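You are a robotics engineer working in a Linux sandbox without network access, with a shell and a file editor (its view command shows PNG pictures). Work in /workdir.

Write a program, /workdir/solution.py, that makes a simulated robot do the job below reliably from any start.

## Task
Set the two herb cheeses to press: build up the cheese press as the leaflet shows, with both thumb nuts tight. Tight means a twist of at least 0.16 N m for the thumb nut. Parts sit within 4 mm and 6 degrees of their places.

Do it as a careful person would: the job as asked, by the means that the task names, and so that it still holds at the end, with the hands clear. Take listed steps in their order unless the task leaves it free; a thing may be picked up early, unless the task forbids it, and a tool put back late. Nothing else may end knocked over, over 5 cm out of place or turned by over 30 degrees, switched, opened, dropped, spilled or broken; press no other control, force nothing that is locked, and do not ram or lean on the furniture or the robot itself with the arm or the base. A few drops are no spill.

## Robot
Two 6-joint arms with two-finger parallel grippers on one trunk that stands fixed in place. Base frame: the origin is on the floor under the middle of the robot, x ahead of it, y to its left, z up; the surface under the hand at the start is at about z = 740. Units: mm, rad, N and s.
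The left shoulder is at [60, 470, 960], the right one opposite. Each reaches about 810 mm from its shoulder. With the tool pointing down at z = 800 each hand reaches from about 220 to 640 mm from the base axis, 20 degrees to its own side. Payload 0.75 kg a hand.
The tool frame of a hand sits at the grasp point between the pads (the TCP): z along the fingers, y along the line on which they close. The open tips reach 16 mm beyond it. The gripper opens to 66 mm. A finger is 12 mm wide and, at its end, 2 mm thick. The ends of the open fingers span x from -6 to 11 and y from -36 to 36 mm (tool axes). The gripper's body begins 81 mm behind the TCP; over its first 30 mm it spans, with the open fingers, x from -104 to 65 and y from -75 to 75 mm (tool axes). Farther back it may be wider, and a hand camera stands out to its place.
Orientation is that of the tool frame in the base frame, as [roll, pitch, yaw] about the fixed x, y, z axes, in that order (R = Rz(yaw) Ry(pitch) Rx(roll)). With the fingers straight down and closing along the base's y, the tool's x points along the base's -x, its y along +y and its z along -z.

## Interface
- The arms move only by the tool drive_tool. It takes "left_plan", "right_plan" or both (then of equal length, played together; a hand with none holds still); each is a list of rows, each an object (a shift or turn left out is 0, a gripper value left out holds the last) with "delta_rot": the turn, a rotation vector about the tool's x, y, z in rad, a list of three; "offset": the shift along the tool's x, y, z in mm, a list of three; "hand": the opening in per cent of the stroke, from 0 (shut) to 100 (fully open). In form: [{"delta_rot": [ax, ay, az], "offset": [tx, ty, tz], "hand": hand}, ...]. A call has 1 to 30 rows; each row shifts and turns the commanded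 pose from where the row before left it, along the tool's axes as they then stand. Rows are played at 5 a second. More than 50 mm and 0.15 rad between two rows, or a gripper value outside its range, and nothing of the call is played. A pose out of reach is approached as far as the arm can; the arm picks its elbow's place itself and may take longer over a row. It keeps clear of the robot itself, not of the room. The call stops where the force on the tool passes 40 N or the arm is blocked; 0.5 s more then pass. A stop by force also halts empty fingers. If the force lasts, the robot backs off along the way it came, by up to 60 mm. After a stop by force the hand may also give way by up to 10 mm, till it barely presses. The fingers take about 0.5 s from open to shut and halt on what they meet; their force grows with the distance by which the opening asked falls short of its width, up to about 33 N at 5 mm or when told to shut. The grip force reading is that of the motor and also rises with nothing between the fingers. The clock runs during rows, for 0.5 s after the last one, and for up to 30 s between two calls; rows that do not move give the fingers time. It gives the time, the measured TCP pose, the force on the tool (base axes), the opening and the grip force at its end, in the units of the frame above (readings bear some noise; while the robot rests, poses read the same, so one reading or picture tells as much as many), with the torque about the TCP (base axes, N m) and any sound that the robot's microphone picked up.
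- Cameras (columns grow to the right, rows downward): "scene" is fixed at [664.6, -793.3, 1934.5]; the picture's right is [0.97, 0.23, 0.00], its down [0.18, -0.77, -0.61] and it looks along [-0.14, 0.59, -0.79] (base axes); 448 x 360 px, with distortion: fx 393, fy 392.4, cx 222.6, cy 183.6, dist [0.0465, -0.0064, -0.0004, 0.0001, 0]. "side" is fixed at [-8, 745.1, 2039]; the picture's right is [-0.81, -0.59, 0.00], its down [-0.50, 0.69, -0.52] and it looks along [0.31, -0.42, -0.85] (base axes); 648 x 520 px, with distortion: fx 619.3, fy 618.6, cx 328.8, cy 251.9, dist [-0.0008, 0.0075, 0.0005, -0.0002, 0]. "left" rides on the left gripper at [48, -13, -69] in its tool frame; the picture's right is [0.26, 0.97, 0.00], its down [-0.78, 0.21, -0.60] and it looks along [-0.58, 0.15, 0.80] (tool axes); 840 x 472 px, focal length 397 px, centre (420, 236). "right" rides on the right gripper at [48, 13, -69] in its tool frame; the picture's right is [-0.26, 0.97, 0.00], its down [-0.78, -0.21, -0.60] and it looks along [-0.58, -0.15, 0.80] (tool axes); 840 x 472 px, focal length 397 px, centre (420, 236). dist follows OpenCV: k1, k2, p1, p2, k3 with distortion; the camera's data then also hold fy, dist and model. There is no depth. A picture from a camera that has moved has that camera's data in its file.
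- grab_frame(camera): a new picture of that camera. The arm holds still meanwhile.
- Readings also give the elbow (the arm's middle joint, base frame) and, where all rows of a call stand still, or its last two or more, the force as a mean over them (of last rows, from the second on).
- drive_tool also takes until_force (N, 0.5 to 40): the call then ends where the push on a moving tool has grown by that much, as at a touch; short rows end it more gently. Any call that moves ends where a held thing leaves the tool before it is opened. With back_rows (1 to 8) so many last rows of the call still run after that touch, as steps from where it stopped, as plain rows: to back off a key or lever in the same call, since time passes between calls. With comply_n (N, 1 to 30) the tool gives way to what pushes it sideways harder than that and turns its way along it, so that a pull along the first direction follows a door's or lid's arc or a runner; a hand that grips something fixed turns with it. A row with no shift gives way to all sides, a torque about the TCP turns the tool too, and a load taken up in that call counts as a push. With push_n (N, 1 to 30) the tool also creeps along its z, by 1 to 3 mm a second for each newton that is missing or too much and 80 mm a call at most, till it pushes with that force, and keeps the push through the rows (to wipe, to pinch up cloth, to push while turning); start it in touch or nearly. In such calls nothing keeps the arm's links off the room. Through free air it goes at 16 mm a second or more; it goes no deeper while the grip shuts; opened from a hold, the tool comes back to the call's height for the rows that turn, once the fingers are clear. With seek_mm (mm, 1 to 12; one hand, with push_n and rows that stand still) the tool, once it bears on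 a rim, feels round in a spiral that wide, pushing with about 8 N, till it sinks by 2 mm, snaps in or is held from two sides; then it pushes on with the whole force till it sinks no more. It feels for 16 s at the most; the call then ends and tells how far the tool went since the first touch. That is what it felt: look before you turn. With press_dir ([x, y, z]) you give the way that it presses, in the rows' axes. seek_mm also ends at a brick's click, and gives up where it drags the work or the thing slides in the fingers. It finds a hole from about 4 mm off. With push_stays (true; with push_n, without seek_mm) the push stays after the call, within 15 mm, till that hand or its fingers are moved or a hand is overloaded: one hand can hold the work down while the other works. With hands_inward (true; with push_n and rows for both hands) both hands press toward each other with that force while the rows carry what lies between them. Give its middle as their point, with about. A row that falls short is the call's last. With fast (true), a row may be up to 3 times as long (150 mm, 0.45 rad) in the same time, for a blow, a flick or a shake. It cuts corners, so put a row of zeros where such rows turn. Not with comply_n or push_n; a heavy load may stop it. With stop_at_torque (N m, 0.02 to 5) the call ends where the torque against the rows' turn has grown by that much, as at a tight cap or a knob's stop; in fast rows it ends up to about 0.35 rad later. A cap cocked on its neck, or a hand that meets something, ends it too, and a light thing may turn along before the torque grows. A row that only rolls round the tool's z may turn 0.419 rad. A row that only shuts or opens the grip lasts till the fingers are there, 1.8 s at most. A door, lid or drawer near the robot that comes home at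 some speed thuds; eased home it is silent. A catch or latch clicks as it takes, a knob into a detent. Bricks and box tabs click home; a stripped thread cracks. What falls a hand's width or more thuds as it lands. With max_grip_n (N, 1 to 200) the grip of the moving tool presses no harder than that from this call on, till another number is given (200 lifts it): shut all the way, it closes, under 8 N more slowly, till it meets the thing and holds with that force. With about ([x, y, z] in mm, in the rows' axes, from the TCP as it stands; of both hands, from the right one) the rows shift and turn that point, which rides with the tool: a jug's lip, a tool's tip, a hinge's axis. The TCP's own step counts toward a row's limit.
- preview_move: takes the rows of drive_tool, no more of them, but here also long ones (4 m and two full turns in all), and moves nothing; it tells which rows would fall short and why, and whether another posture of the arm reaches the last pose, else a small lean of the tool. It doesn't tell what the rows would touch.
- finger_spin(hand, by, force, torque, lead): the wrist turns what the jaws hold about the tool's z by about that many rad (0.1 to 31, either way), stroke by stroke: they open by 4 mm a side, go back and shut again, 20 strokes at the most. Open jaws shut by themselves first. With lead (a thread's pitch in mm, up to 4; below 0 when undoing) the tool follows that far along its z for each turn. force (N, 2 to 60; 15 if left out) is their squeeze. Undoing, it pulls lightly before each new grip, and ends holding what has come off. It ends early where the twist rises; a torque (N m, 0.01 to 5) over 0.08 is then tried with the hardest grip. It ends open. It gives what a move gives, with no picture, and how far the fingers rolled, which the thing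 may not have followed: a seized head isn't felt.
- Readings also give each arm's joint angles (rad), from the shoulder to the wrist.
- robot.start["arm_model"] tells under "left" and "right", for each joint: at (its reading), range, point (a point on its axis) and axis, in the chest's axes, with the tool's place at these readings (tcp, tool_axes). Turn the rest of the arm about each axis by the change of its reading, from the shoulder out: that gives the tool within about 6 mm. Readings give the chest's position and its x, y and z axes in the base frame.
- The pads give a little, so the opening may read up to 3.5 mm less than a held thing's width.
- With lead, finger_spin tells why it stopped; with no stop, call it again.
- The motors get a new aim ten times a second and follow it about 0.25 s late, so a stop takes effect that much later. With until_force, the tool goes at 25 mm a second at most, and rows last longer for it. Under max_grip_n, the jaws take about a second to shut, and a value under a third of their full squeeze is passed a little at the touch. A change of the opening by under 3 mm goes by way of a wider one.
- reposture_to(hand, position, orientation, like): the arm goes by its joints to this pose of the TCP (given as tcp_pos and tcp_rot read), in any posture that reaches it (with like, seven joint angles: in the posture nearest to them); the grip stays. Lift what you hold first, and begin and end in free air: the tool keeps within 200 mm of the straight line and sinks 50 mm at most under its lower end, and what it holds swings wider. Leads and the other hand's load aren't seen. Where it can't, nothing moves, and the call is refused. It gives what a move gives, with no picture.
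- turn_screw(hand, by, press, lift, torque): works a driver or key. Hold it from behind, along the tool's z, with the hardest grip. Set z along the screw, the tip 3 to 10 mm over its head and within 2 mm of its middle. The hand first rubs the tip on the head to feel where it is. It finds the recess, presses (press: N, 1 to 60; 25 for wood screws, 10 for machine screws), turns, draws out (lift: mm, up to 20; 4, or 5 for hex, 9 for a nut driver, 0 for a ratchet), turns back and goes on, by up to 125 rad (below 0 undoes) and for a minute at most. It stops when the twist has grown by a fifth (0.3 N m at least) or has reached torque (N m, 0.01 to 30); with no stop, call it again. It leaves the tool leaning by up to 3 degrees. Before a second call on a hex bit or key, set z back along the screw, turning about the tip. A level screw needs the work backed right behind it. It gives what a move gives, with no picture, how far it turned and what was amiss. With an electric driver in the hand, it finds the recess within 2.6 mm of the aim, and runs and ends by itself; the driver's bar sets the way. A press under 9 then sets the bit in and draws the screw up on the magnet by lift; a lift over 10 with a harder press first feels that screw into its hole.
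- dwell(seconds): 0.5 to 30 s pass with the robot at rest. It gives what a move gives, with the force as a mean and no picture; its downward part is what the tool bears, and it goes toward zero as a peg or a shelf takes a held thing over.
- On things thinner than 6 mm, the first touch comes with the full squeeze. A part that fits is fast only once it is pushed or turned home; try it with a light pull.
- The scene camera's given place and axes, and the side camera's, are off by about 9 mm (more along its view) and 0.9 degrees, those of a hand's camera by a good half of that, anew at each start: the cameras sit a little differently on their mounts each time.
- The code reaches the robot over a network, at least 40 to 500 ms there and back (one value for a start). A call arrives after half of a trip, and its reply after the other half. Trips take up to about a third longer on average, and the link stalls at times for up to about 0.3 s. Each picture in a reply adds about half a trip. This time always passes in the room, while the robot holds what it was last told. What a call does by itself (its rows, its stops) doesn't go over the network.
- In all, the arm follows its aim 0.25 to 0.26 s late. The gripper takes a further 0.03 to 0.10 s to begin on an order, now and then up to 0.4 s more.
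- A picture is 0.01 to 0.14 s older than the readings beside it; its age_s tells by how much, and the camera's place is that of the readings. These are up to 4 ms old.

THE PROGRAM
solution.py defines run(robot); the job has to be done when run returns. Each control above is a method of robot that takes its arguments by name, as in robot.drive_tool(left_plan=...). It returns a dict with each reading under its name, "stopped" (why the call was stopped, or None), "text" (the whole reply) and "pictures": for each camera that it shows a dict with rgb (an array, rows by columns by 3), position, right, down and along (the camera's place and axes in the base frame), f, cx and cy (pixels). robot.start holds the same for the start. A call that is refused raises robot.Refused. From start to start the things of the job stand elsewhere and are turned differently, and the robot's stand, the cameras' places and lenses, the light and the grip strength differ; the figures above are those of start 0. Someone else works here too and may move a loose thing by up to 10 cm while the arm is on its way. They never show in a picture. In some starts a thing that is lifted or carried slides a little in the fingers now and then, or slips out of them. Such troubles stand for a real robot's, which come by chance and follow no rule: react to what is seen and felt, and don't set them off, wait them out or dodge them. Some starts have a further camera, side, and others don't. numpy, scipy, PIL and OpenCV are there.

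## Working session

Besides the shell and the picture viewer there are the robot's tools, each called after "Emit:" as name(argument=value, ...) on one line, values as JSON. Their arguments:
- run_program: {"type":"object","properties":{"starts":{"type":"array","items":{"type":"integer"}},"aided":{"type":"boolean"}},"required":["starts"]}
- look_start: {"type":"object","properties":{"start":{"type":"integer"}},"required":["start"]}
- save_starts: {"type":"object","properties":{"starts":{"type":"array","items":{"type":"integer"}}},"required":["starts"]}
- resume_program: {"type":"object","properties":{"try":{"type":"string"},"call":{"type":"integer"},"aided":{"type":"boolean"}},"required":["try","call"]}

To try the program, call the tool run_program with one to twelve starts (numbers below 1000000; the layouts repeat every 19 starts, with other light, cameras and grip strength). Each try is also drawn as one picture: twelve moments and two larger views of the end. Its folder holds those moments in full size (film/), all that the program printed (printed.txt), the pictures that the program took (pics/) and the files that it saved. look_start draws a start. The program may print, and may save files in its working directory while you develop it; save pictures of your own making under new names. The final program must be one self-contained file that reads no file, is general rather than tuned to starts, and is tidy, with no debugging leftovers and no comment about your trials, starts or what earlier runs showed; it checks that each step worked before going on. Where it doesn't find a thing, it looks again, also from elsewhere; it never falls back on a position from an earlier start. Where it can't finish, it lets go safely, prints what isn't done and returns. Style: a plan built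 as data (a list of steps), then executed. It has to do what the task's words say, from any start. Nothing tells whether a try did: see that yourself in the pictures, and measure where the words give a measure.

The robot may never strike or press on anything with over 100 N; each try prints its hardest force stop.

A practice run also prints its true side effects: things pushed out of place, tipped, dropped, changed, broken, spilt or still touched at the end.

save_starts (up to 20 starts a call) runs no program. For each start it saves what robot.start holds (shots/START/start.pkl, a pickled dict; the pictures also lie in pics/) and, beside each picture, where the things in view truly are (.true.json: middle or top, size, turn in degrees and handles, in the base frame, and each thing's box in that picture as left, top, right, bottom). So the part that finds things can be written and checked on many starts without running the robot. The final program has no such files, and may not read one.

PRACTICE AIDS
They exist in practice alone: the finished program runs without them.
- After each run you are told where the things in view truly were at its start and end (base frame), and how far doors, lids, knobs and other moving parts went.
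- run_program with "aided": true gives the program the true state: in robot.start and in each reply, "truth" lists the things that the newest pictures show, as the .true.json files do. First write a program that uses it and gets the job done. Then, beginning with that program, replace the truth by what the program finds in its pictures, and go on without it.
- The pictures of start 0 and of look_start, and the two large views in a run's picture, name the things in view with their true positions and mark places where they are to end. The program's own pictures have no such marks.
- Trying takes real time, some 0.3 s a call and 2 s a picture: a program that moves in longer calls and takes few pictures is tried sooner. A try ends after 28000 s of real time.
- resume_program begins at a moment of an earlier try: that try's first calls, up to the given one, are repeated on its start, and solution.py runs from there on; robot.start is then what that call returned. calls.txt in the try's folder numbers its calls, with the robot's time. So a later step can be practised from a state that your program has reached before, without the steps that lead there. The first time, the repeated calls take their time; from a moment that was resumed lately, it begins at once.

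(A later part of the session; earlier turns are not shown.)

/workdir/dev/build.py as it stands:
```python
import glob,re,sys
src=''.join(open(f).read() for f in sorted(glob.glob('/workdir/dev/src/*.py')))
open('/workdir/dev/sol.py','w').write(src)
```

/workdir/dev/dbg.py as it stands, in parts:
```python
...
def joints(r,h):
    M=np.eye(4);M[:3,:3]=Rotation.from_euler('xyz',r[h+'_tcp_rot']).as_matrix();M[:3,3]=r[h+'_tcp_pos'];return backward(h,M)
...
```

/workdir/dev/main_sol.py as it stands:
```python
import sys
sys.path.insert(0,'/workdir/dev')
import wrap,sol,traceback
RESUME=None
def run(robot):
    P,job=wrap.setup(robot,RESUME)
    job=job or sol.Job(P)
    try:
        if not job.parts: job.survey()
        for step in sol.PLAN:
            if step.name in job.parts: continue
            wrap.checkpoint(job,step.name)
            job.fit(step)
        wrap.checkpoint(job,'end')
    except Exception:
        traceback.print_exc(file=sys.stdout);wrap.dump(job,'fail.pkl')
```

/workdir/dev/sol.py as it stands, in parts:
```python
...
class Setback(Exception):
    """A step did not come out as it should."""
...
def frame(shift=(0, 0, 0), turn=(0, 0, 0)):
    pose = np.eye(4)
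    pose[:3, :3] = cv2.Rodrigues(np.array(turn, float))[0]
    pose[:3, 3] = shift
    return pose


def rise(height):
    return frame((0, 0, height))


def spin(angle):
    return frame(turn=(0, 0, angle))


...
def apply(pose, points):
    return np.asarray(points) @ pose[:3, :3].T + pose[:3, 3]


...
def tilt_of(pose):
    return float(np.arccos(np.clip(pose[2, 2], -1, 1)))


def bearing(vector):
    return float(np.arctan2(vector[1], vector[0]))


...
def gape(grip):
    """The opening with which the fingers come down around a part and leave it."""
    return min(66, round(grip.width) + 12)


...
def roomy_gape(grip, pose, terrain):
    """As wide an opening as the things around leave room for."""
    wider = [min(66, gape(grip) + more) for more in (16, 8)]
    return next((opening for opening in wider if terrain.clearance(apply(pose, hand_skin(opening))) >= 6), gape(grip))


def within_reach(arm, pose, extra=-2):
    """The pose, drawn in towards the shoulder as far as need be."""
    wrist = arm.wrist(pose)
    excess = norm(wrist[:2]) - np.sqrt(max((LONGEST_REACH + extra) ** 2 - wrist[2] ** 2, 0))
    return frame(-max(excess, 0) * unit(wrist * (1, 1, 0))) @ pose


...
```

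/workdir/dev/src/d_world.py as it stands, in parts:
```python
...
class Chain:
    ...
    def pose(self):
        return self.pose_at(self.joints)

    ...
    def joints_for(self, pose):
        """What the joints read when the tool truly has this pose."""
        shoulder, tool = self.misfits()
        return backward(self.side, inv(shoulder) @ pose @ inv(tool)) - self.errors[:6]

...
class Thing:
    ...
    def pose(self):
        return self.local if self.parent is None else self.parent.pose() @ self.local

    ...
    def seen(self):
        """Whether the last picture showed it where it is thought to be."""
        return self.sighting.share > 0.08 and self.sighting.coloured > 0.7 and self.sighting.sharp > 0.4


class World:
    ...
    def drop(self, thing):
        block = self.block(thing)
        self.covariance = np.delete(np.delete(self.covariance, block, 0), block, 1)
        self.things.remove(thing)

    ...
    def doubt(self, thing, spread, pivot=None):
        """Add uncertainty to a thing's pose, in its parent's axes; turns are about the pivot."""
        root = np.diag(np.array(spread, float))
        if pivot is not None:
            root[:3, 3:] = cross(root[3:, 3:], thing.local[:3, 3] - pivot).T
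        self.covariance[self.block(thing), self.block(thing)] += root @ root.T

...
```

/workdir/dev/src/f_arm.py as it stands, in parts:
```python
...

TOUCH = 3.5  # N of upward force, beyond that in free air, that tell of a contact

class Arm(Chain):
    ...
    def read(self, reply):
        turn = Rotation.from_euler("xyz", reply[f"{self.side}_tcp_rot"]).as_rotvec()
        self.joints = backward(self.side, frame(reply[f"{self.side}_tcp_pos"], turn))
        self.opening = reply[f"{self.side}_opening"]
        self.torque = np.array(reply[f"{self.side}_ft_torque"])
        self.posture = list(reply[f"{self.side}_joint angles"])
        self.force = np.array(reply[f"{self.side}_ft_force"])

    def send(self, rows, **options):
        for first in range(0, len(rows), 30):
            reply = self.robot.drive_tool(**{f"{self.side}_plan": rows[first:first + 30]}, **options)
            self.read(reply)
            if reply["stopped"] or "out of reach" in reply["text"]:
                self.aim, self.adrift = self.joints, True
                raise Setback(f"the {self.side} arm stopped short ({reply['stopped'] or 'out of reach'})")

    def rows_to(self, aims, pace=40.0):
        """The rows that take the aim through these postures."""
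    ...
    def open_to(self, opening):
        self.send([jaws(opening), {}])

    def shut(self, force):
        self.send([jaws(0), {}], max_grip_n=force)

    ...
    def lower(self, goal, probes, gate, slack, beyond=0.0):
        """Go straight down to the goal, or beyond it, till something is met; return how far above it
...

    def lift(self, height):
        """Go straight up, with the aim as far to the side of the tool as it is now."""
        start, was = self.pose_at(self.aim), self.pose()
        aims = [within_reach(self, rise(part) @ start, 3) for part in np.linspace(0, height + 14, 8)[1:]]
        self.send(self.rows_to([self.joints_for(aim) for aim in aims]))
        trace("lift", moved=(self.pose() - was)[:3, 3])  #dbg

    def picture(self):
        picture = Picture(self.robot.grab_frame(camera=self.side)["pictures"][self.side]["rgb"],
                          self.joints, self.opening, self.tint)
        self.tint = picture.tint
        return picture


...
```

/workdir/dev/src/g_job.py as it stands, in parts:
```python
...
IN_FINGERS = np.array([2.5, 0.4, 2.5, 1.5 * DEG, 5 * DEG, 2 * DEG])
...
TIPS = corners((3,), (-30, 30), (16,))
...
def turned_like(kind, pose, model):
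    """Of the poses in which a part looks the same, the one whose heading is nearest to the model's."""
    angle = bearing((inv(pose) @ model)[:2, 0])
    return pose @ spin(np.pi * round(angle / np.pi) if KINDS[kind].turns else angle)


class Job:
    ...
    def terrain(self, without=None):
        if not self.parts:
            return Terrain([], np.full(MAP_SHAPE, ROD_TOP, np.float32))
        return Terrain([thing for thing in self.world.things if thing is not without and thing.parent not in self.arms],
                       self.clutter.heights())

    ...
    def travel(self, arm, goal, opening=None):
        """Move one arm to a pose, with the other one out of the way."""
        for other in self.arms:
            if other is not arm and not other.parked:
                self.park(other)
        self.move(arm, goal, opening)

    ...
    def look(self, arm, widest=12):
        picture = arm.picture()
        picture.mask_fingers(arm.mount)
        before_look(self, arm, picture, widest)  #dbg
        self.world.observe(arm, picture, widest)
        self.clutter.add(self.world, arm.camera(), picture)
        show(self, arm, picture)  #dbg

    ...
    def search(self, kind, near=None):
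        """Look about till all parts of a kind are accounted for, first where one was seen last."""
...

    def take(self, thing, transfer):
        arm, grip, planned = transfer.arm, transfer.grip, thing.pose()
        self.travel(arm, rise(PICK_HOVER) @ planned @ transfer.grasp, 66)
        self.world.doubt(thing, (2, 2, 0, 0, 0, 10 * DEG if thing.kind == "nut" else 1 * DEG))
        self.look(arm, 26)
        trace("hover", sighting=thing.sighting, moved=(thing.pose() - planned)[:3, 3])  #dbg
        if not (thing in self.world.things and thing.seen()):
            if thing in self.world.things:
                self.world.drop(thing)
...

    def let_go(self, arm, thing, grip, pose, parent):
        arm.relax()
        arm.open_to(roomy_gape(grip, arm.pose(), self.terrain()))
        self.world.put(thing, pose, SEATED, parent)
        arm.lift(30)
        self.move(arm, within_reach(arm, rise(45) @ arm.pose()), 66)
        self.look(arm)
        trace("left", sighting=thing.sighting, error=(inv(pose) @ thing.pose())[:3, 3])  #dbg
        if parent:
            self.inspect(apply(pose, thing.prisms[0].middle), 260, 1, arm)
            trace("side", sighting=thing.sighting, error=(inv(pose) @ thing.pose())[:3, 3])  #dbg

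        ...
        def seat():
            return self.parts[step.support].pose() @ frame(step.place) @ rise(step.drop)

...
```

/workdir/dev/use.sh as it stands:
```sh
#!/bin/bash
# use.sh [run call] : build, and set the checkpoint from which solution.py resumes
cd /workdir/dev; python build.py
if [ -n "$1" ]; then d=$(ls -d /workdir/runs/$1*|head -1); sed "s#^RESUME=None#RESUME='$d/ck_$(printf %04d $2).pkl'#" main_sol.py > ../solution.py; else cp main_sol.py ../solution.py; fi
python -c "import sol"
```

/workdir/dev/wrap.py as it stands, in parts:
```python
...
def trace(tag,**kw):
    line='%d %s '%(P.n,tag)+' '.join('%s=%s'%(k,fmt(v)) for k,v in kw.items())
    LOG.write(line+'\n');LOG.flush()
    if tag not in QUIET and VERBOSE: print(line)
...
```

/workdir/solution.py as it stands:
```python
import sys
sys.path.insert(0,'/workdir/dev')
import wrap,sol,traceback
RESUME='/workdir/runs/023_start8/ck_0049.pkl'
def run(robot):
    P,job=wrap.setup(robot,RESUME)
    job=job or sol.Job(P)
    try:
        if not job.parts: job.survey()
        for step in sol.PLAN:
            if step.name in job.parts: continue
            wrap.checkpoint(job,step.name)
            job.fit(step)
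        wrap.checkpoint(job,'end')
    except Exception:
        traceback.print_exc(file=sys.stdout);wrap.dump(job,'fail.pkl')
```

Emit:
resume_program(try="023_start8", call=49)

```text
start 8: the program ran to its end; ended at 238 s after 52 calls; force stops 0; side effects: none; picture: runs/024_start8/film.png
truly, at the start (base frame, mm): cheese press base middle [373.0, -13.0, 830.0], turned 47.0 degrees; whey tray middle [359.0, 313.0, 751.0], turned 4.0 degrees; draining grid middle [600.0, 244.0, 757.0], turned 16.0 degrees; pressing bar middle [671.0, -429.0, 748.0], turned -173.0 degrees; cheese mould middle [373.0, 441.0, 770.0], turned -70.0 degrees; herb cheese middle [492.0, -454.0, 763.0], turned -14.0 degrees; wooden follower middle [557.0, -176.0, 760.0], turned -84.0 degrees; press spring middle [534.0, -237.0, 758.0], turned 129.0 degrees; brass washer middle [535.0, -561.0, 743.0], turned 26.0 degrees; cheese mould middle [607.0, 397.0, 770.0], turned -58.0 degrees; herb cheese middle [605.0, -537.0, 763.0], turned 178.0 degrees; wooden follower middle [613.0, -76.0, 760.0], turned -156.0 degrees; press spring middle [574.0, -343.0, 758.0], turned 113.0 degrees; brass washer middle [348.0, -349.0, 743.0], turned -177.0 degrees; thumb nut middle [297.0, -468.0, 749.0], turned 162.0 degrees; thumb nut middle [608.0, -255.0, 749.0], turned 62.0 degrees
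truly, at the end (base frame, mm): cheese press base middle [373.0, -13.0, 830.0], turned 47.0 degrees; whey tray middle [373.0, -15.0, 764.0], turned -133.0 degrees; draining grid middle [665.0, 286.0, 757.0], turned 15.0 degrees; pressing bar middle [671.0, -429.0, 748.0], turned -173.0 degrees; cheese mould middle [373.0, 441.0, 770.0], turned -70.0 degrees; herb cheese middle [492.0, -454.0, 763.0], turned -14.0 degrees; wooden follower middle [557.0, -176.0, 760.0], turned -84.0 degrees; press spring middle [534.0, -237.0, 758.0], turned 129.0 degrees; brass washer middle [535.0, -561.0, 743.0], turned 26.0 degrees; cheese mould middle [607.0, 397.0, 770.0], turned -58.0 degrees; herb cheese middle [605.0, -537.0, 763.0], turned 178.0 degrees; wooden follower middle [613.0, -76.0, 760.0], turned -156.0 degrees; press spring middle [574.0, -343.0, 758.0], turned 113.0 degrees; brass washer middle [348.0, -349.0, 743.0], turned -177.0 degrees; thumb nut middle [297.0, -468.0, 749.0], turned 162.0 degrees; thumb nut middle [608.0, -255.0, 749.0], turned 62.0 degrees
49 step name=tray t=148.30 cpu=0.68
49 plan arm=left cost=3.89 direct=True tilt=0.00 at=[365.44 314.61 740.11]
65 shut opening=2.40
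66 lift moved=[-6.44 4.25 28.78]
80 placed short=-1.18 error=[-0.97 -0.76 -0.38] tilt=0.87
83 lift moved=[-1.47 2.96 29.93]
85 left sighting=(0.56 0.55 1.00 0.27) error=[-0.38 -0.37 0.36]
87 side sighting=(0.86 0.55 0.99 0.04) error=[-0.09 -0.15 0.07]
87 step name=grid t=213.10 cpu=3.47
87 plan arm=left cost=3.13 direct=True tilt=12.00 at=[606.25 245.34 739.90]
101 shut opening=0.10
Traceback (most recent call last):
  File "solution.py", line 13, in run
    job.fit(step)
    ~~~~~~~^^^^^^
  File "/workdir/dev/sol.py", line 1466, in fit
    if not self.take(thing, transfer):
           ~~~~~~~~~^^^^^^^^^^^^^^^^^
  File "/workdir/dev/sol.py", line 1413, in take
    raise Setback(f"the fingers missed the {thing.kind}")
sol.Setback: the fingers missed the grid
```

```bash
cd /workdir/dev; python - <<'EOF'
p='src/f_arm.py';s=open(p).read()
a=s.index('    def lift(');b=s.index('    def picture(')
s=s[:a]+'''    def lift(self, height):
        """Go straight up after going down, allowing for the joints' friction to reverse."""
        was, lag = self.pose(), np.where(self.PLAY, 0, self.free_lag)
        wanted = [self.joints_for(within_reach(self, rise(part) @ was, 2)) for part in np.linspace(0, height, 5)[1:]]
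        lag = lag + REVERSAL * np.tanh((wanted[1] - self.joints) / 0.008)
        self.send(self.rows_to([joints + lag for joints in wanted]))
        trace("lift", moved=(self.pose() - was)[:3, 3] @ spin(self.joints[0])[:3, :3], flip=1e3 * (self.aim - self.joints - self.free_lag), way=1e3 * (wanted[1] - self.joints_for(was)))  #dbg

'''+s[b:]
s=s.replace('''TOUCH = 3.5''','''REVERSAL = np.array([0, 0.022, 0.011, 0, 0.005, 0])  # the change in a joint's lag when it turns back
TOUCH = 3.5''')
open(p,'w').write(s)
p='src/g_job.py';s=open(p).read()
a=s.index('    def take(');b=s.index('    def let_go(')
s=s[:a]+'''    def lose(self, thing):
        """Strike a part off and look for it."""
        near = thing.pose()[:3, 3]
        if thing in self.world.things:
            self.world.drop(thing)
        self.search(thing.kind, np.r_[near[:2], TABLE])

    def confirm(self, arm, thing):
        """Look whether a loose part is still where it was."""
        before = thing.pose()
        self.world.doubt(thing, (2, 2, 0, 0, 0, 10 * DEG if thing.kind == "nut" else 1 * DEG))
        self.look(arm, 26)
        trace("hover", sighting=thing.sighting, moved=(thing.pose() - before)[:3, 3])  #dbg
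        if not (thing in self.world.things and thing.seen()):
            self.lose(thing)
            return False
        return norm((thing.pose() - before)[:3, 3]) < 10

    def take(self, thing, transfer):
        """Pick a part up, and tell whether that worked."""
        arm, grip, planned = transfer.arm, transfer.grip, thing.pose()
        tips = TIPS * (1, grip.width / 60, 1)
        gate = max(prism.high for prism in thing.prisms) - apply(transfer.grasp, TIPS)[:, 2].min() + 6

        def target():
            return turned_like(thing.kind, thing.pose(), planned) @ transfer.grasp

        self.travel(arm, rise(PICK_HOVER) @ target(), 66)
        if not self.confirm(arm, thing):
            return False
        arm.open_to(roomy_gape(grip, target(), self.terrain(thing)))
        arm.lower(rise(gate + 4) @ target(), tips, 0, 2)
        if not self.confirm(arm, thing):
            return False
        if arm.lower(target(), tips, gate, 1) < 2.5:
            arm.shut(12 if thing.kind == "cheese" else 200)
            trace("shut", opening=arm.opening)  #dbg
            if max(grip.width - 4.5, 0.8) < arm.opening < grip.width + 3:
                aside = apply(inv(arm.pose()) @ target(), FINGERTIP)[1]
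                thing.yaw = bearing((transfer.grasp @ inv(target()) @ thing.pose())[:2, 0])
                self.world.put(thing, frame(-aside * arm.pose()[:3, 1]) @ thing.pose(), IN_FINGERS * 0.3, arm, FINGERTIP)
                arm.lift(25)
                return True
        arm.open_to(gape(grip))
        arm.lift(40)
        self.lose(thing)
        return False

    def check_hold(self, arm, thing, looseness=1.0):
        """Look at the part in the fingers, which may have slid."""
        self.world.doubt(thing, IN_FINGERS * looseness, FINGERTIP)
        self.look(arm, 36)
        trace("held", sighting=thing.sighting, at=thing.local[:3, 3], axis=thing.local[:3, 2])  #dbg

    def bring(self, arm, thing, seat, model, step):
        """Lower the held part into its seat, a function that gives its pose as it is known at the time."""
        def tool_pose():
            return turned_like(thing.kind, seat(), model @ spin(thing.yaw)) @ inv(thing.local)

        for _ in range(3):
            self.travel(arm, rise(step.entry + 35) @ tool_pose())
            self.check_hold(arm, thing)
            probes = apply(thing.local, thing.prisms[0].rim[::8] * 0.85)
            arm.lower(rise(step.entry + 9) @ tool_pose(), probes, 0, 2)
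            self.check_hold(arm, thing, 0.2)
            short = arm.lower(tool_pose(), probes, step.entry + 5, step.slack, 0 if step.drop else 3)
            self.check_hold(arm, thing, 0.4)
            error = inv(seat()) @ thing.pose()
            trace("placed", short=short, error=error[:3, 3], tilt=tilt_of(error) / DEG)  #dbg
            if norm(error[:2, 3]) < 3.5 and error[2, 3] < 3.5 and tilt_of(error) < 8 * DEG:
                return
            arm.lift(15)
        raise Setback(f"the {thing.kind} does not go into its place")

'''+s[b:]
open(p,'w').write(s)
EOF
./use.sh 024 87
```

```text
(no output)
```

Emit:
resume_program(try="024_start8", call=87)

```text
start 8: the program ran to its end; ended at 1258 s after 616 calls; force stops 0; side effects: none; picture: runs/025_start8/film.png
truly, at the start (base frame, mm): cheese press base middle [373.0, -13.0, 830.0], turned 47.0 degrees; whey tray middle [359.0, 313.0, 751.0], turned 4.0 degrees; draining grid middle [600.0, 244.0, 757.0], turned 16.0 degrees; pressing bar middle [671.0, -429.0, 748.0], turned -173.0 degrees; cheese mould middle [373.0, 441.0, 770.0], turned -70.0 degrees; herb cheese middle [492.0, -454.0, 763.0], turned -14.0 degrees; wooden follower middle [557.0, -176.0, 760.0], turned -84.0 degrees; press spring middle [534.0, -237.0, 758.0], turned 129.0 degrees; brass washer middle [535.0, -561.0, 743.0], turned 26.0 degrees; cheese mould middle [607.0, 397.0, 770.0], turned -58.0 degrees; herb cheese middle [605.0, -537.0, 763.0], turned 178.0 degrees; wooden follower middle [613.0, -76.0, 760.0], turned -156.0 degrees; press spring middle [574.0, -343.0, 758.0], turned 113.0 degrees; brass washer middle [348.0, -349.0, 743.0], turned -177.0 degrees; thumb nut middle [297.0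, -468.0, 749.0], turned 162.0 degrees; thumb nut middle [608.0, -255.0, 749.0], turned 62.0 degrees
truly, at the end (base frame, mm): cheese press base middle [373.0, -13.0, 830.0], turned 47.0 degrees; whey tray middle [373.0, -15.0, 764.0], turned -133.0 degrees; draining grid middle [374.0, -15.0, 774.0], turned 47.0 degrees; pressing bar middle [373.0, -14.0, 860.0], turned -133.0 degrees; cheese mould middle [404.0, 16.0, 792.0], turned -60.0 degrees; herb cheese middle [403.0, 15.0, 789.0], turned -86.0 degrees; wooden follower middle [347.0, -45.0, 832.0], turned 50.0 degrees; press spring middle [443.0, 63.0, 886.0], turned 65.0 degrees; brass washer middle [302.0, -91.0, 907.0], turned 103.0 degrees; cheese mould middle [346.0, -45.0, 792.0], turned -136.0 degrees; herb cheese middle [346.0, -44.0, 789.0], turned -128.0 degrees; wooden follower middle [404.0, 15.0, 832.0], turned -129.0 degrees; press spring middle [302.0, -90.0, 886.0], turned 162.0 degrees; brass washer middle [443.0, 64.0, 907.0], turned 34.0 degrees; thumb nut middle [297.0, -468.0, 749.0], turned 162.0 degrees; thumb nut middle [608.0, -255.0, 749.0], turned 62.0 degrees
0.30] way=[0.14 -17.11 -21.72 0.89 38.81 -1.73]
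511 left sighting=(0.48 0.77 1.00 0.85) error=[-0.05 -0.08 0.20]
513 side sighting=(0.67 0.82 1.00 0.78) error=[-0.55 -0.01 0.60]
513 step name=first spring t=931.20 cpu=58.09
513 plan arm=right cost=3.78 direct=True tilt=0.00 at=[579.51 -341.56 740.01]
530 shut opening=17.00
531 lift moved=[-0.40 0.18 21.58] flip=[-5.98 -29.41 -2.45 -0.81 5.19 -3.52] way=[0.05 -21.34 -3.82 0.05 25.16 -0.07]
555 placed short=-2.27 error=[-0.60 0.81 -2.04] tilt=0.44
558 lift moved=[-0.97 -0.24 28.69] flip=[-2.51 -26.74 -7.10 -0.13 -4.51 5.46] way=[0.17 -17.10 -25.16 0.14 42.26 -0.24]
560 left sighting=(0.88 0.76 0.96 0.96) error=[0.90 -1.54 0.47]
562 side sighting=(0.91 0.81 0.94 0.94) error=[0.89 -1.55 0.61]
562 step name=second spring t=1006.40 cpu=63.78
562 plan arm=right cost=8.68 direct=True tilt=39.00 at=[539.21 -235.81 740.03]
580 shut opening=16.70
581 lift moved=[-1.18 0.15 21.98] flip=[-6.53 -31.76 12.66 -0.76 -2.63 1.51] way=[0.04 -24.48 4.90 -1.06 15.83 11.58]
608 placed short=-2.47 error=[0.56 1.33 -2.44] tilt=0.39
611 lift moved=[-0.86 0.48 37.12] flip=[-6.36 -4.97 -22.16 -2.67 12.83 11.61] way=[0.15 -17.60 -19.81 -11.93 36.56 14.35]
613 left sighting=(0.21 0.68 1.00 1.00) error=[0.44 -0.55 -0.10]
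617 side sighting=(1.00 0.75 0.91 0.91) error=[0.20 -1.31 0.52]
617 step name=first washer t=1101.10 cpu=68.75
617 plan arm=right cost=3.78 direct=True tilt=0.00 at=[540.08 -560.81 739.87]
633 shut opening=22.10
634 lift moved=[-0.97 -0.59 23.99] flip=[5.68 -24.10 -0.32 3.43 1.70 6.19] way=[-0.02 -25.30 -0.39 -0.02 25.69 0.01]
654 placed short=-2.58 error=[0.85 -0.26 -2.68] tilt=0.48
657 lift moved=[-1.66 0.11 26.87] flip=[4.58 -24.67 -16.09 0.07 3.81 6.68] way=[0.18 -14.96 -28.09 0.03 43.04 0.09]
659 left sighting=(0.91 0.65 1.00 0.37) error=[0.48 0.23 -0.07]
661 side sighting=(0.92 0.45 1.00 0.61) error=[0.66 0.41 0.50]
661 step name=second washer t=1182.90 cpu=76.22
661 plan arm=right cost=7.80 direct=True tilt=31.00 at=[353.39 -347.63 740.04]
676 shut opening=22.60
677 lift moved=[1.95 0.35 24.56] flip=[6.47 -25.54 11.61 -0.01 4.78 11.15] way=[0.07 -30.94 3.76 -0.63 27.10 2.16]
696 placed short=-0.16 error=[0.97 0.25 -0.28] tilt=1.79
699 lift moved=[-0.87 -0.30 38.27] flip=[-4.64 -0.90 -22.87 1.22 12.97 -11.04] way=[0.15 -11.73 -29.34 4.01 40.84 -5.85]
701 left sighting=(0.97 0.62 1.00 0.32) error=[1.34 -0.49 0.05]
703 side sighting=(0.84 0.71 1.00 1.00) error=[1.33 -0.44 0.32]
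703 step name=end t=1257.50 cpu=81.32
```

```bash
cd /workdir/runs/025_start8; grep -E "plan|placed|side|shut" trace.txt | sed 's/sighting=//' | awk '$1<513' | cut -c1-100; python -c "
import cv2
im=cv2.imread('film.png');print(im.shape)
cv2.imwrite('/workdir/view/a.png',im[im.shape[0]*45//100:])"
```

```text
87 plan arm=left cost=3.13 direct=True tilt=12.00 at=[606.25 245.34 739.90]
98 plan arm=left cost=7.75 direct=False tilt=22.00 at=[671.33 287.04 740.01]
114 shut opening=29.20
126 placed short=1.64 error=[0.37 0.64 1.71] tilt=0.27
131 plan arm=left cost=2.63 direct=True tilt=12.00 at=[319.62 150.64 740.70]
147 shut opening=6.90
166 placed short=0.76 error=[0.02 0.67 0.95] tilt=0.13
174 side (0.88 0.75 1.00 0.80) error=[0.31 -0.02 0.79]
174 plan arm=left cost=3.23 direct=True tilt=12.00 at=[613.43 399.00 739.74]
193 shut opening=58.50
210 placed short=0.08 error=[-0.69 0.22 -0.02] tilt=0.34
217 side (0.95 0.58 1.00 0.62) error=[0.60 -0.17 -0.08]
217 plan arm=left cost=3.19 direct=True tilt=12.00 at=[379.33 443.36 739.87]
235 shut opening=58.70
252 placed short=-0.23 error=[-0.16 -0.86 0.04] tilt=0.40
260 side (0.94 0.52 1.00 0.70) error=[0.45 0.23 -0.26]
260 plan arm=right cost=3.99 direct=True tilt=0.00 at=[610.56 -536.13 740.93]
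278 shut opening=50.20
299 placed short=-0.93 error=[-0.65 1.34 -0.89] tilt=0.53
306 side (0.68 0.43 0.69 0.00) error=[-0.19 0.02 -0.58]
306 plan arm=right cost=6.86 direct=True tilt=12.00 at=[497.62 -453.26 740.55]
323 shut opening=50.00
346 placed short=-1.05 error=[0.07 1.33 -1.07] tilt=0.16
353 side (0.49 0.26 0.41 0.05) error=[1.16 -1.39 0.19]
353 plan arm=right cost=3.32 direct=True tilt=12.00 at=[562.33 -174.94 739.91]
369 shut opening=24.50
387 placed short=-0.10 error=[0.68 1.26 0.25] tilt=0.38
395 side (0.89 0.64 1.00 0.44) error=[0.32 -0.44 -0.09]
395 plan arm=right cost=6.30 direct=True tilt=31.00 at=[619.02 -74.07 739.60]
412 shut opening=24.70
429 placed short=-0.46 error=[2.09 0.39 -0.29] tilt=0.78
437 side (0.92 0.78 1.00 0.38) error=[0.08 0.45 -0.14]
437 plan arm=right cost=5.03 direct=True tilt=12.00 at=[676.59 -428.31 740.14]
455 shut opening=31.20
477 placed short=39.93 error=[1.06 0.94 40.00] tilt=0.26
506 placed short=0.51 error=[0.74 -0.45 0.47] tilt=0.07
(1000, 1280, 3)
```

View /workdir/view/a.png

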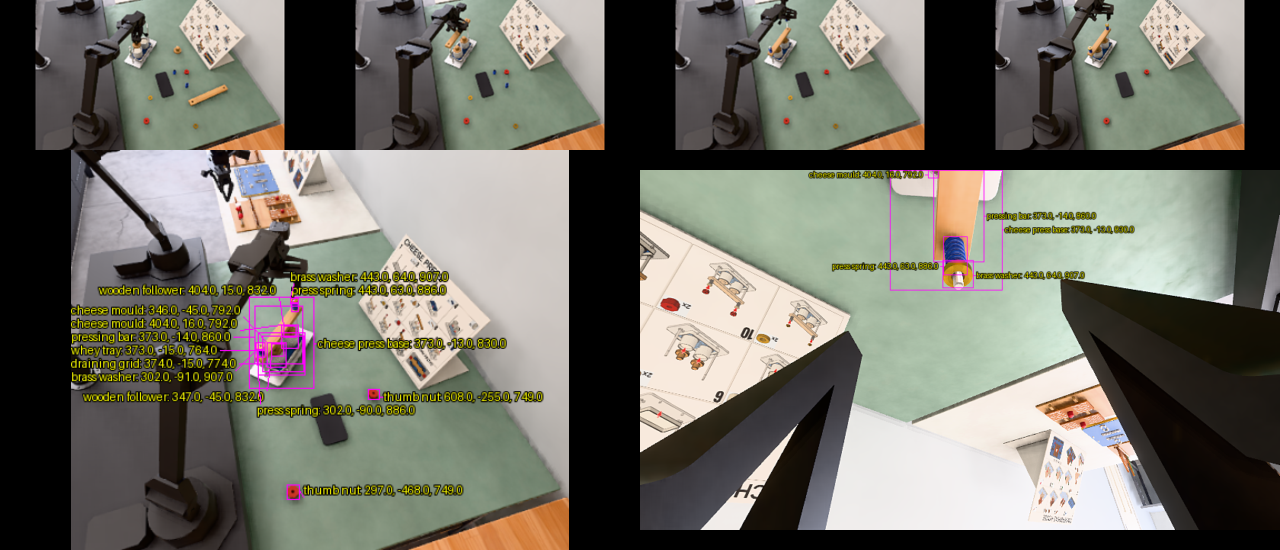

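```bash
cd /workdir/dev; ls; wc -l src/*; cat use.sh; cat build.py; cat main_sol.py
```

```text
__pycache__
ba.pkl
ba.py
build.py
cal.py
col.pkl
dbg.py
evo.py
fing.pkl
kin0.py
lib0.py
lib1.py
lw.sh
main_sol.py
ortho.py
ov.py
rl.py
sheet.py
sol.py
src
t1.py
t10.py
t11.py
t12.py
t13.py
t14.py
t15.py
t16.py
t2.py
t3.py
t4.py
t5.py
t6.py
t7.py
t8.py
t9.py
use.sh
vis0.py
wrap.py
zoom.py
   84 src/a_geometry.py
  119 src/b_shapes.py
  259 src/c_vision.py
  390 src/d_world.py
  269 src/e_planning.py
  128 src/f_arm.py
  266 src/g_job.py
 1515 total
#!/bin/bash
# use.sh [run call] : build, and set the checkpoint from which solution.py resumes
cd /workdir/dev; python build.py
if [ -n "$1" ]; then d=$(ls -d /workdir/runs/$1*|head -1); sed "s#^RESUME=None#RESUME='$d/ck_$(printf %04d $2).pkl'#" main_sol.py > ../solution.py; else cp main_sol.py ../solution.py; fi
python -c "import sol"
import glob,re,sys
src=''.join(open(f).read() for f in sorted(glob.glob('/workdir/dev/src/*.py')))
open('/workdir/dev/sol.py','w').write(src)
import sys
sys.path.insert(0,'/workdir/dev')
import wrap,sol,traceback
RESUME=None
def run(robot):
    P,job=wrap.setup(robot,RESUME)
    job=job or sol.Job(P)
    try:
        if not job.parts: job.survey()
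        for step in sol.PLAN:
            if step.name in job.parts: continue
            wrap.checkpoint(job,step.name)
            job.fit(step)
        wrap.checkpoint(job,'end')
    except Exception:
        traceback.print_exc(file=sys.stdout);wrap.dump(job,'fail.pkl')
```

```bash
cd /workdir/dev; cat src/a_geometry.py src/b_shapes.py
```

```text
"""Build up the cheese press with two arms and their hand cameras.

The parts are found by fitting their outlines to the pictures. The same fit calibrates the
arms, so that a part in the fingers can be lined up with its place. PLAN lists the steps.
Lengths are in mm and angles in rad; a pose is a 4 x 4 matrix.
"""
import functools
import itertools
from collections import namedtuple

import cv2
import numpy as np
from numpy.linalg import inv, norm
from scipy.linalg import block_diag
from scipy.spatial import ConvexHull
from scipy.spatial.transform import Rotation

TABLE = 740.0
WORK_AREA = np.array([[195.0, -780.0], [860.0, 780.0]])
DEG = np.pi / 180
UP = np.array([0.0, 0.0, 1.0])


class Setback(Exception):
    """A step did not come out as it should."""


# ---------------------------------------------------------------------------- geometry

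def frame(shift=(0, 0, 0), turn=(0, 0, 0)):
    pose = np.eye(4)
    pose[:3, :3] = cv2.Rodrigues(np.array(turn, float))[0]
    pose[:3, 3] = shift
    return pose


def rise(height):
    return frame((0, 0, height))


def spin(angle):
    return frame(turn=(0, 0, angle))


def turn_of(pose):
    return Rotation.from_matrix(pose[:3, :3]).as_rotvec()


def apply(pose, points):
    return np.asarray(points) @ pose[:3, :3].T + pose[:3, 3]


def about(point, turn):
    """The motion that turns space about a point."""
    return frame(point, turn) @ frame(-np.asarray(point))


def nudged(pose, step):
    """The pose shifted by step[:3] and turned about its own origin by step[3:], in outer axes."""
    return frame(step[:3]) @ about(pose[:3, 3], step[3:]) @ pose


def unit(vectors):
    return vectors / np.maximum(norm(vectors, axis=-1, keepdims=True), 1e-9)


def cross(a, b):
    product = np.empty(np.broadcast_shapes(a.shape, b.shape))
    for i, j, k in ((0, 1, 2), (1, 2, 0), (2, 0, 1)):
        product[..., i] = a[..., j] * b[..., k] - a[..., k] * b[..., j]
    return product


def tilt_of(pose):
    return float(np.arccos(np.clip(pose[2, 2], -1, 1)))


def bearing(vector):
    return float(np.arctan2(vector[1], vector[0]))


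def corners(xs, ys, zs):
    return np.array(list(itertools.product(xs, ys, zs)), float)


# ---------------------------------------------------------------------------- shapes

def oblong(length, width, radius, centre=(0, 0)):
    """Points around a rectangle with round corners, anticlockwise."""
    count = int(np.clip(radius, 4, 16))
    arcs = []
    for quarter, signs in enumerate([(1, 1), (-1, 1), (-1, -1), (1, -1)]):
        angles = (quarter + (np.arange(count) + 0.5) / count) * np.pi / 2
        middle = np.multiply(signs, (length / 2 - radius, width / 2 - radius)) + centre
        arcs.append(middle + radius * np.c_[np.cos(angles), np.sin(angles)])
    points = []
    for arc, following in zip(arcs, arcs[1:] + arcs[:1]):
        side = np.linspace(arc[-1], following[0], 2 + int(norm(following[0] - arc[-1]) / 4))
        points += [arc, side[1:-1]]
    return np.pad(np.vstack(points), ((0, 0), (0, 1)))


def circle(radius, centre=(0, 0), lobe=0.0):
    """Points around a circle, or around a knob with eight lobes of that height."""
    angles = np.linspace(0, 2 * np.pi, 64 if radius > 7 else 32, endpoint=False)
    radii = radius + lobe * np.cos(8 * angles)
    return np.c_[centre[0] + radii * np.cos(angles), centre[1] + radii * np.sin(angles), 0 * angles]


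def normals_of(rim):
    ahead = unit(np.roll(rim, -1, 0) - rim)
    return cross(unit(ahead + np.roll(ahead, 1, 0)), UP)


class Prism:
    """A body with upright sides. Bores show as rims in its top; a floor makes the bore a cavity."""
    SIDES = np.vstack([circle(1.0)[::2], UP, -UP])

    def __init__(self, rim, low, high, bevel=0.5, bores=(), floor=None, faint=False):
        self.rim, self.low, self.high, self.bevel, self.faint = rim, low, high, bevel, faint
        self.normals = normals_of(rim)
        self.convex_normals = normals_of(cv2.blur(np.tile(rim, (3, 1)), (1, 9))[len(rim):2 * len(rim)])
        self.bores = [(bore + UP * high, normals_of(bore)) for bore in bores]
        self.cavity = None if floor is None else Prism(bores[0], floor, high + 1)
        self.vertices = np.vstack([rim + UP * low, rim + UP * high])
        self.extent = (self.vertices @ self.SIDES.T).max(0)
        self.middle = self.vertices.mean(0)
        self.radius = norm(self.vertices - self.middle, axis=1).max()

    def distance(self, points):
        """How far the points lie outside of the body, at least."""
        return (points @ self.SIDES.T - self.extent).max(-1)

    def edges(self, eye):
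        """Points of the outline seen from the eye, their outward normals, and which are not bores."""
        facing = ((eye - self.rim) * self.convex_normals).sum(1) > 0
        core, along = self.rim - self.bevel * self.normals, cross(UP, self.normals)
        low, high = self.low + self.bevel, self.high - self.bevel
        pieces = []
        for height, sign, in_view in ((low, -1, eye[2] < low), (high, 1, eye[2] > high)):
            shown = facing != in_view
            pieces.append((core[shown] + UP * height, along[shown], self.normals[shown] + sign * UP))
        heights = np.arange(low + 1, high, 2.0)[:, None] * UP
        for i in np.flatnonzero(facing != np.roll(facing, 1)):
            pieces.append((core[i] + heights, UP + 0 * heights, self.normals[i] + 0 * heights))
        outer = sum(len(piece[0]) for piece in pieces)
        if eye[2] > self.high + 10:
            pieces += [(bore, cross(UP, normals), normals) for bore, normals in self.bores]
        points, along, outward = (np.vstack(column) for column in zip(*pieces))
        normals = unit(cross(along, points - eye))
        normals *= np.where((normals * outward).sum(1) < 0, -1, 1)[:, None]
        points[:outer] += self.bevel * normals[:outer]
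        return points, normals, np.arange(len(points)) < outer

    def hides(self, eye, points):
        rays = points - eye
        hidden = norm(cross(unit(rays), self.middle - eye), axis=1) < self.radius
        if hidden.any():
            rays = rays[hidden]
            slopes = rays @ self.SIDES.T + 1e-9
            meets = (self.extent - 0.3 - self.SIDES @ eye) / slopes
            enter = np.where(slopes < 0, meets, 0).max(1)
            blocked = enter < np.where(slopes > 0, meets, 1).min(1).clip(max=1)
            if self.cavity:
                blocked &= np.maximum(self.cavity.distance(eye + rays * enter[:, None]),
                                      self.cavity.distance(eye + rays)) > 0.5
            hidden[hidden] = blocked
        return hidden


ROD_X, ROD_TOP = 105.0, 181.0
RING_X = 43.0
SIDES_OF_PRESS = (-1, 1)

# Each kind has its origin under its middle. `turns` is the order of its symmetry, 0 if round.
Kind = namedtuple("Kind", "count colour turns prisms")
KINDS = {
    "base": Kind(1, "pale", 2, [Prism(oblong(250, 120, 12), 0.5, 13, 2)] + [
        Prism(circle(4, (side * ROD_X, 0)), 18, ROD_TOP, 1.8, faint=True) for side in SIDES_OF_PRESS]),
    "tray": Kind(1, "pale", 2, [Prism(oblong(170, 90, 8), 0, 22, 1.2, [oblong(164, 84, 5)], floor=4)]),
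    "grid": Kind(1, "blue", 2, [Prism(oblong(160, 80, 10), 0, 4.5, 0.8), Prism(oblong(8, 30, 2), 4, 34, 1.2)] + [
        Prism(circle(35, (side * RING_X, 0)), 4, 11, faint=True) for side in SIDES_OF_PRESS]),
    "mould": Kind(2, "pale", 0, [Prism(circle(30), 0, 60, 0.8, [circle(27)], floor=3)]),
    "cheese": Kind(2, "pale", 0, [Prism(circle(25.5), 0, 46, 4)]),
    "follower": Kind(2, "tan", 0, [Prism(circle(26), 0, 12, 1.5), Prism(circle(13), 12, 40, 1.5)]),
    "bar": Kind(1, "tan", 2, [
        Prism(oblong(244, 32, 1), 0, 16, 0.8, [circle(5, (side * ROD_X, 0)) for side in SIDES_OF_PRESS])]),
    "spring": Kind(2, "blue", 0, [Prism(circle(8.7), 0, 36, 1.5)]),
    "washer": Kind(2, "tan", 0, [Prism(circle(12), 0, 6, 0.5, [circle(5)])]),
    "nut": Kind(2, "red", 0, [Prism(circle(15.2, lobe=0.75), 0, 18, 0.5, [circle(4.1)])]),
    "slate": Kind(1, "dark", 2, [Prism(oblong(160, 75, 10), 0, 8, 0.8)]),
}


def finger_pieces(opening):
    """The two fingers as convex sets of points in the tool frame."""
    tip = corners((-2, 7.8), (0, 2.2), (16.5,))
    waist = corners((-13.2, 14.2), (3, 15.7), (-15,))
    root = corners((-24, 20), (5, 28), (-45,))
    hub = np.vstack([corners((10, 16), (3, 30), (-28,)), corners((10, 22), (3, 55), (-40, -58))])
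    pieces = [np.vstack([tip, waist]), np.vstack([waist, root]), hub]
    return [(piece + (0, opening / 2, 0)) * (1, sign, 1) for sign in (1, -1) for piece in pieces]
```

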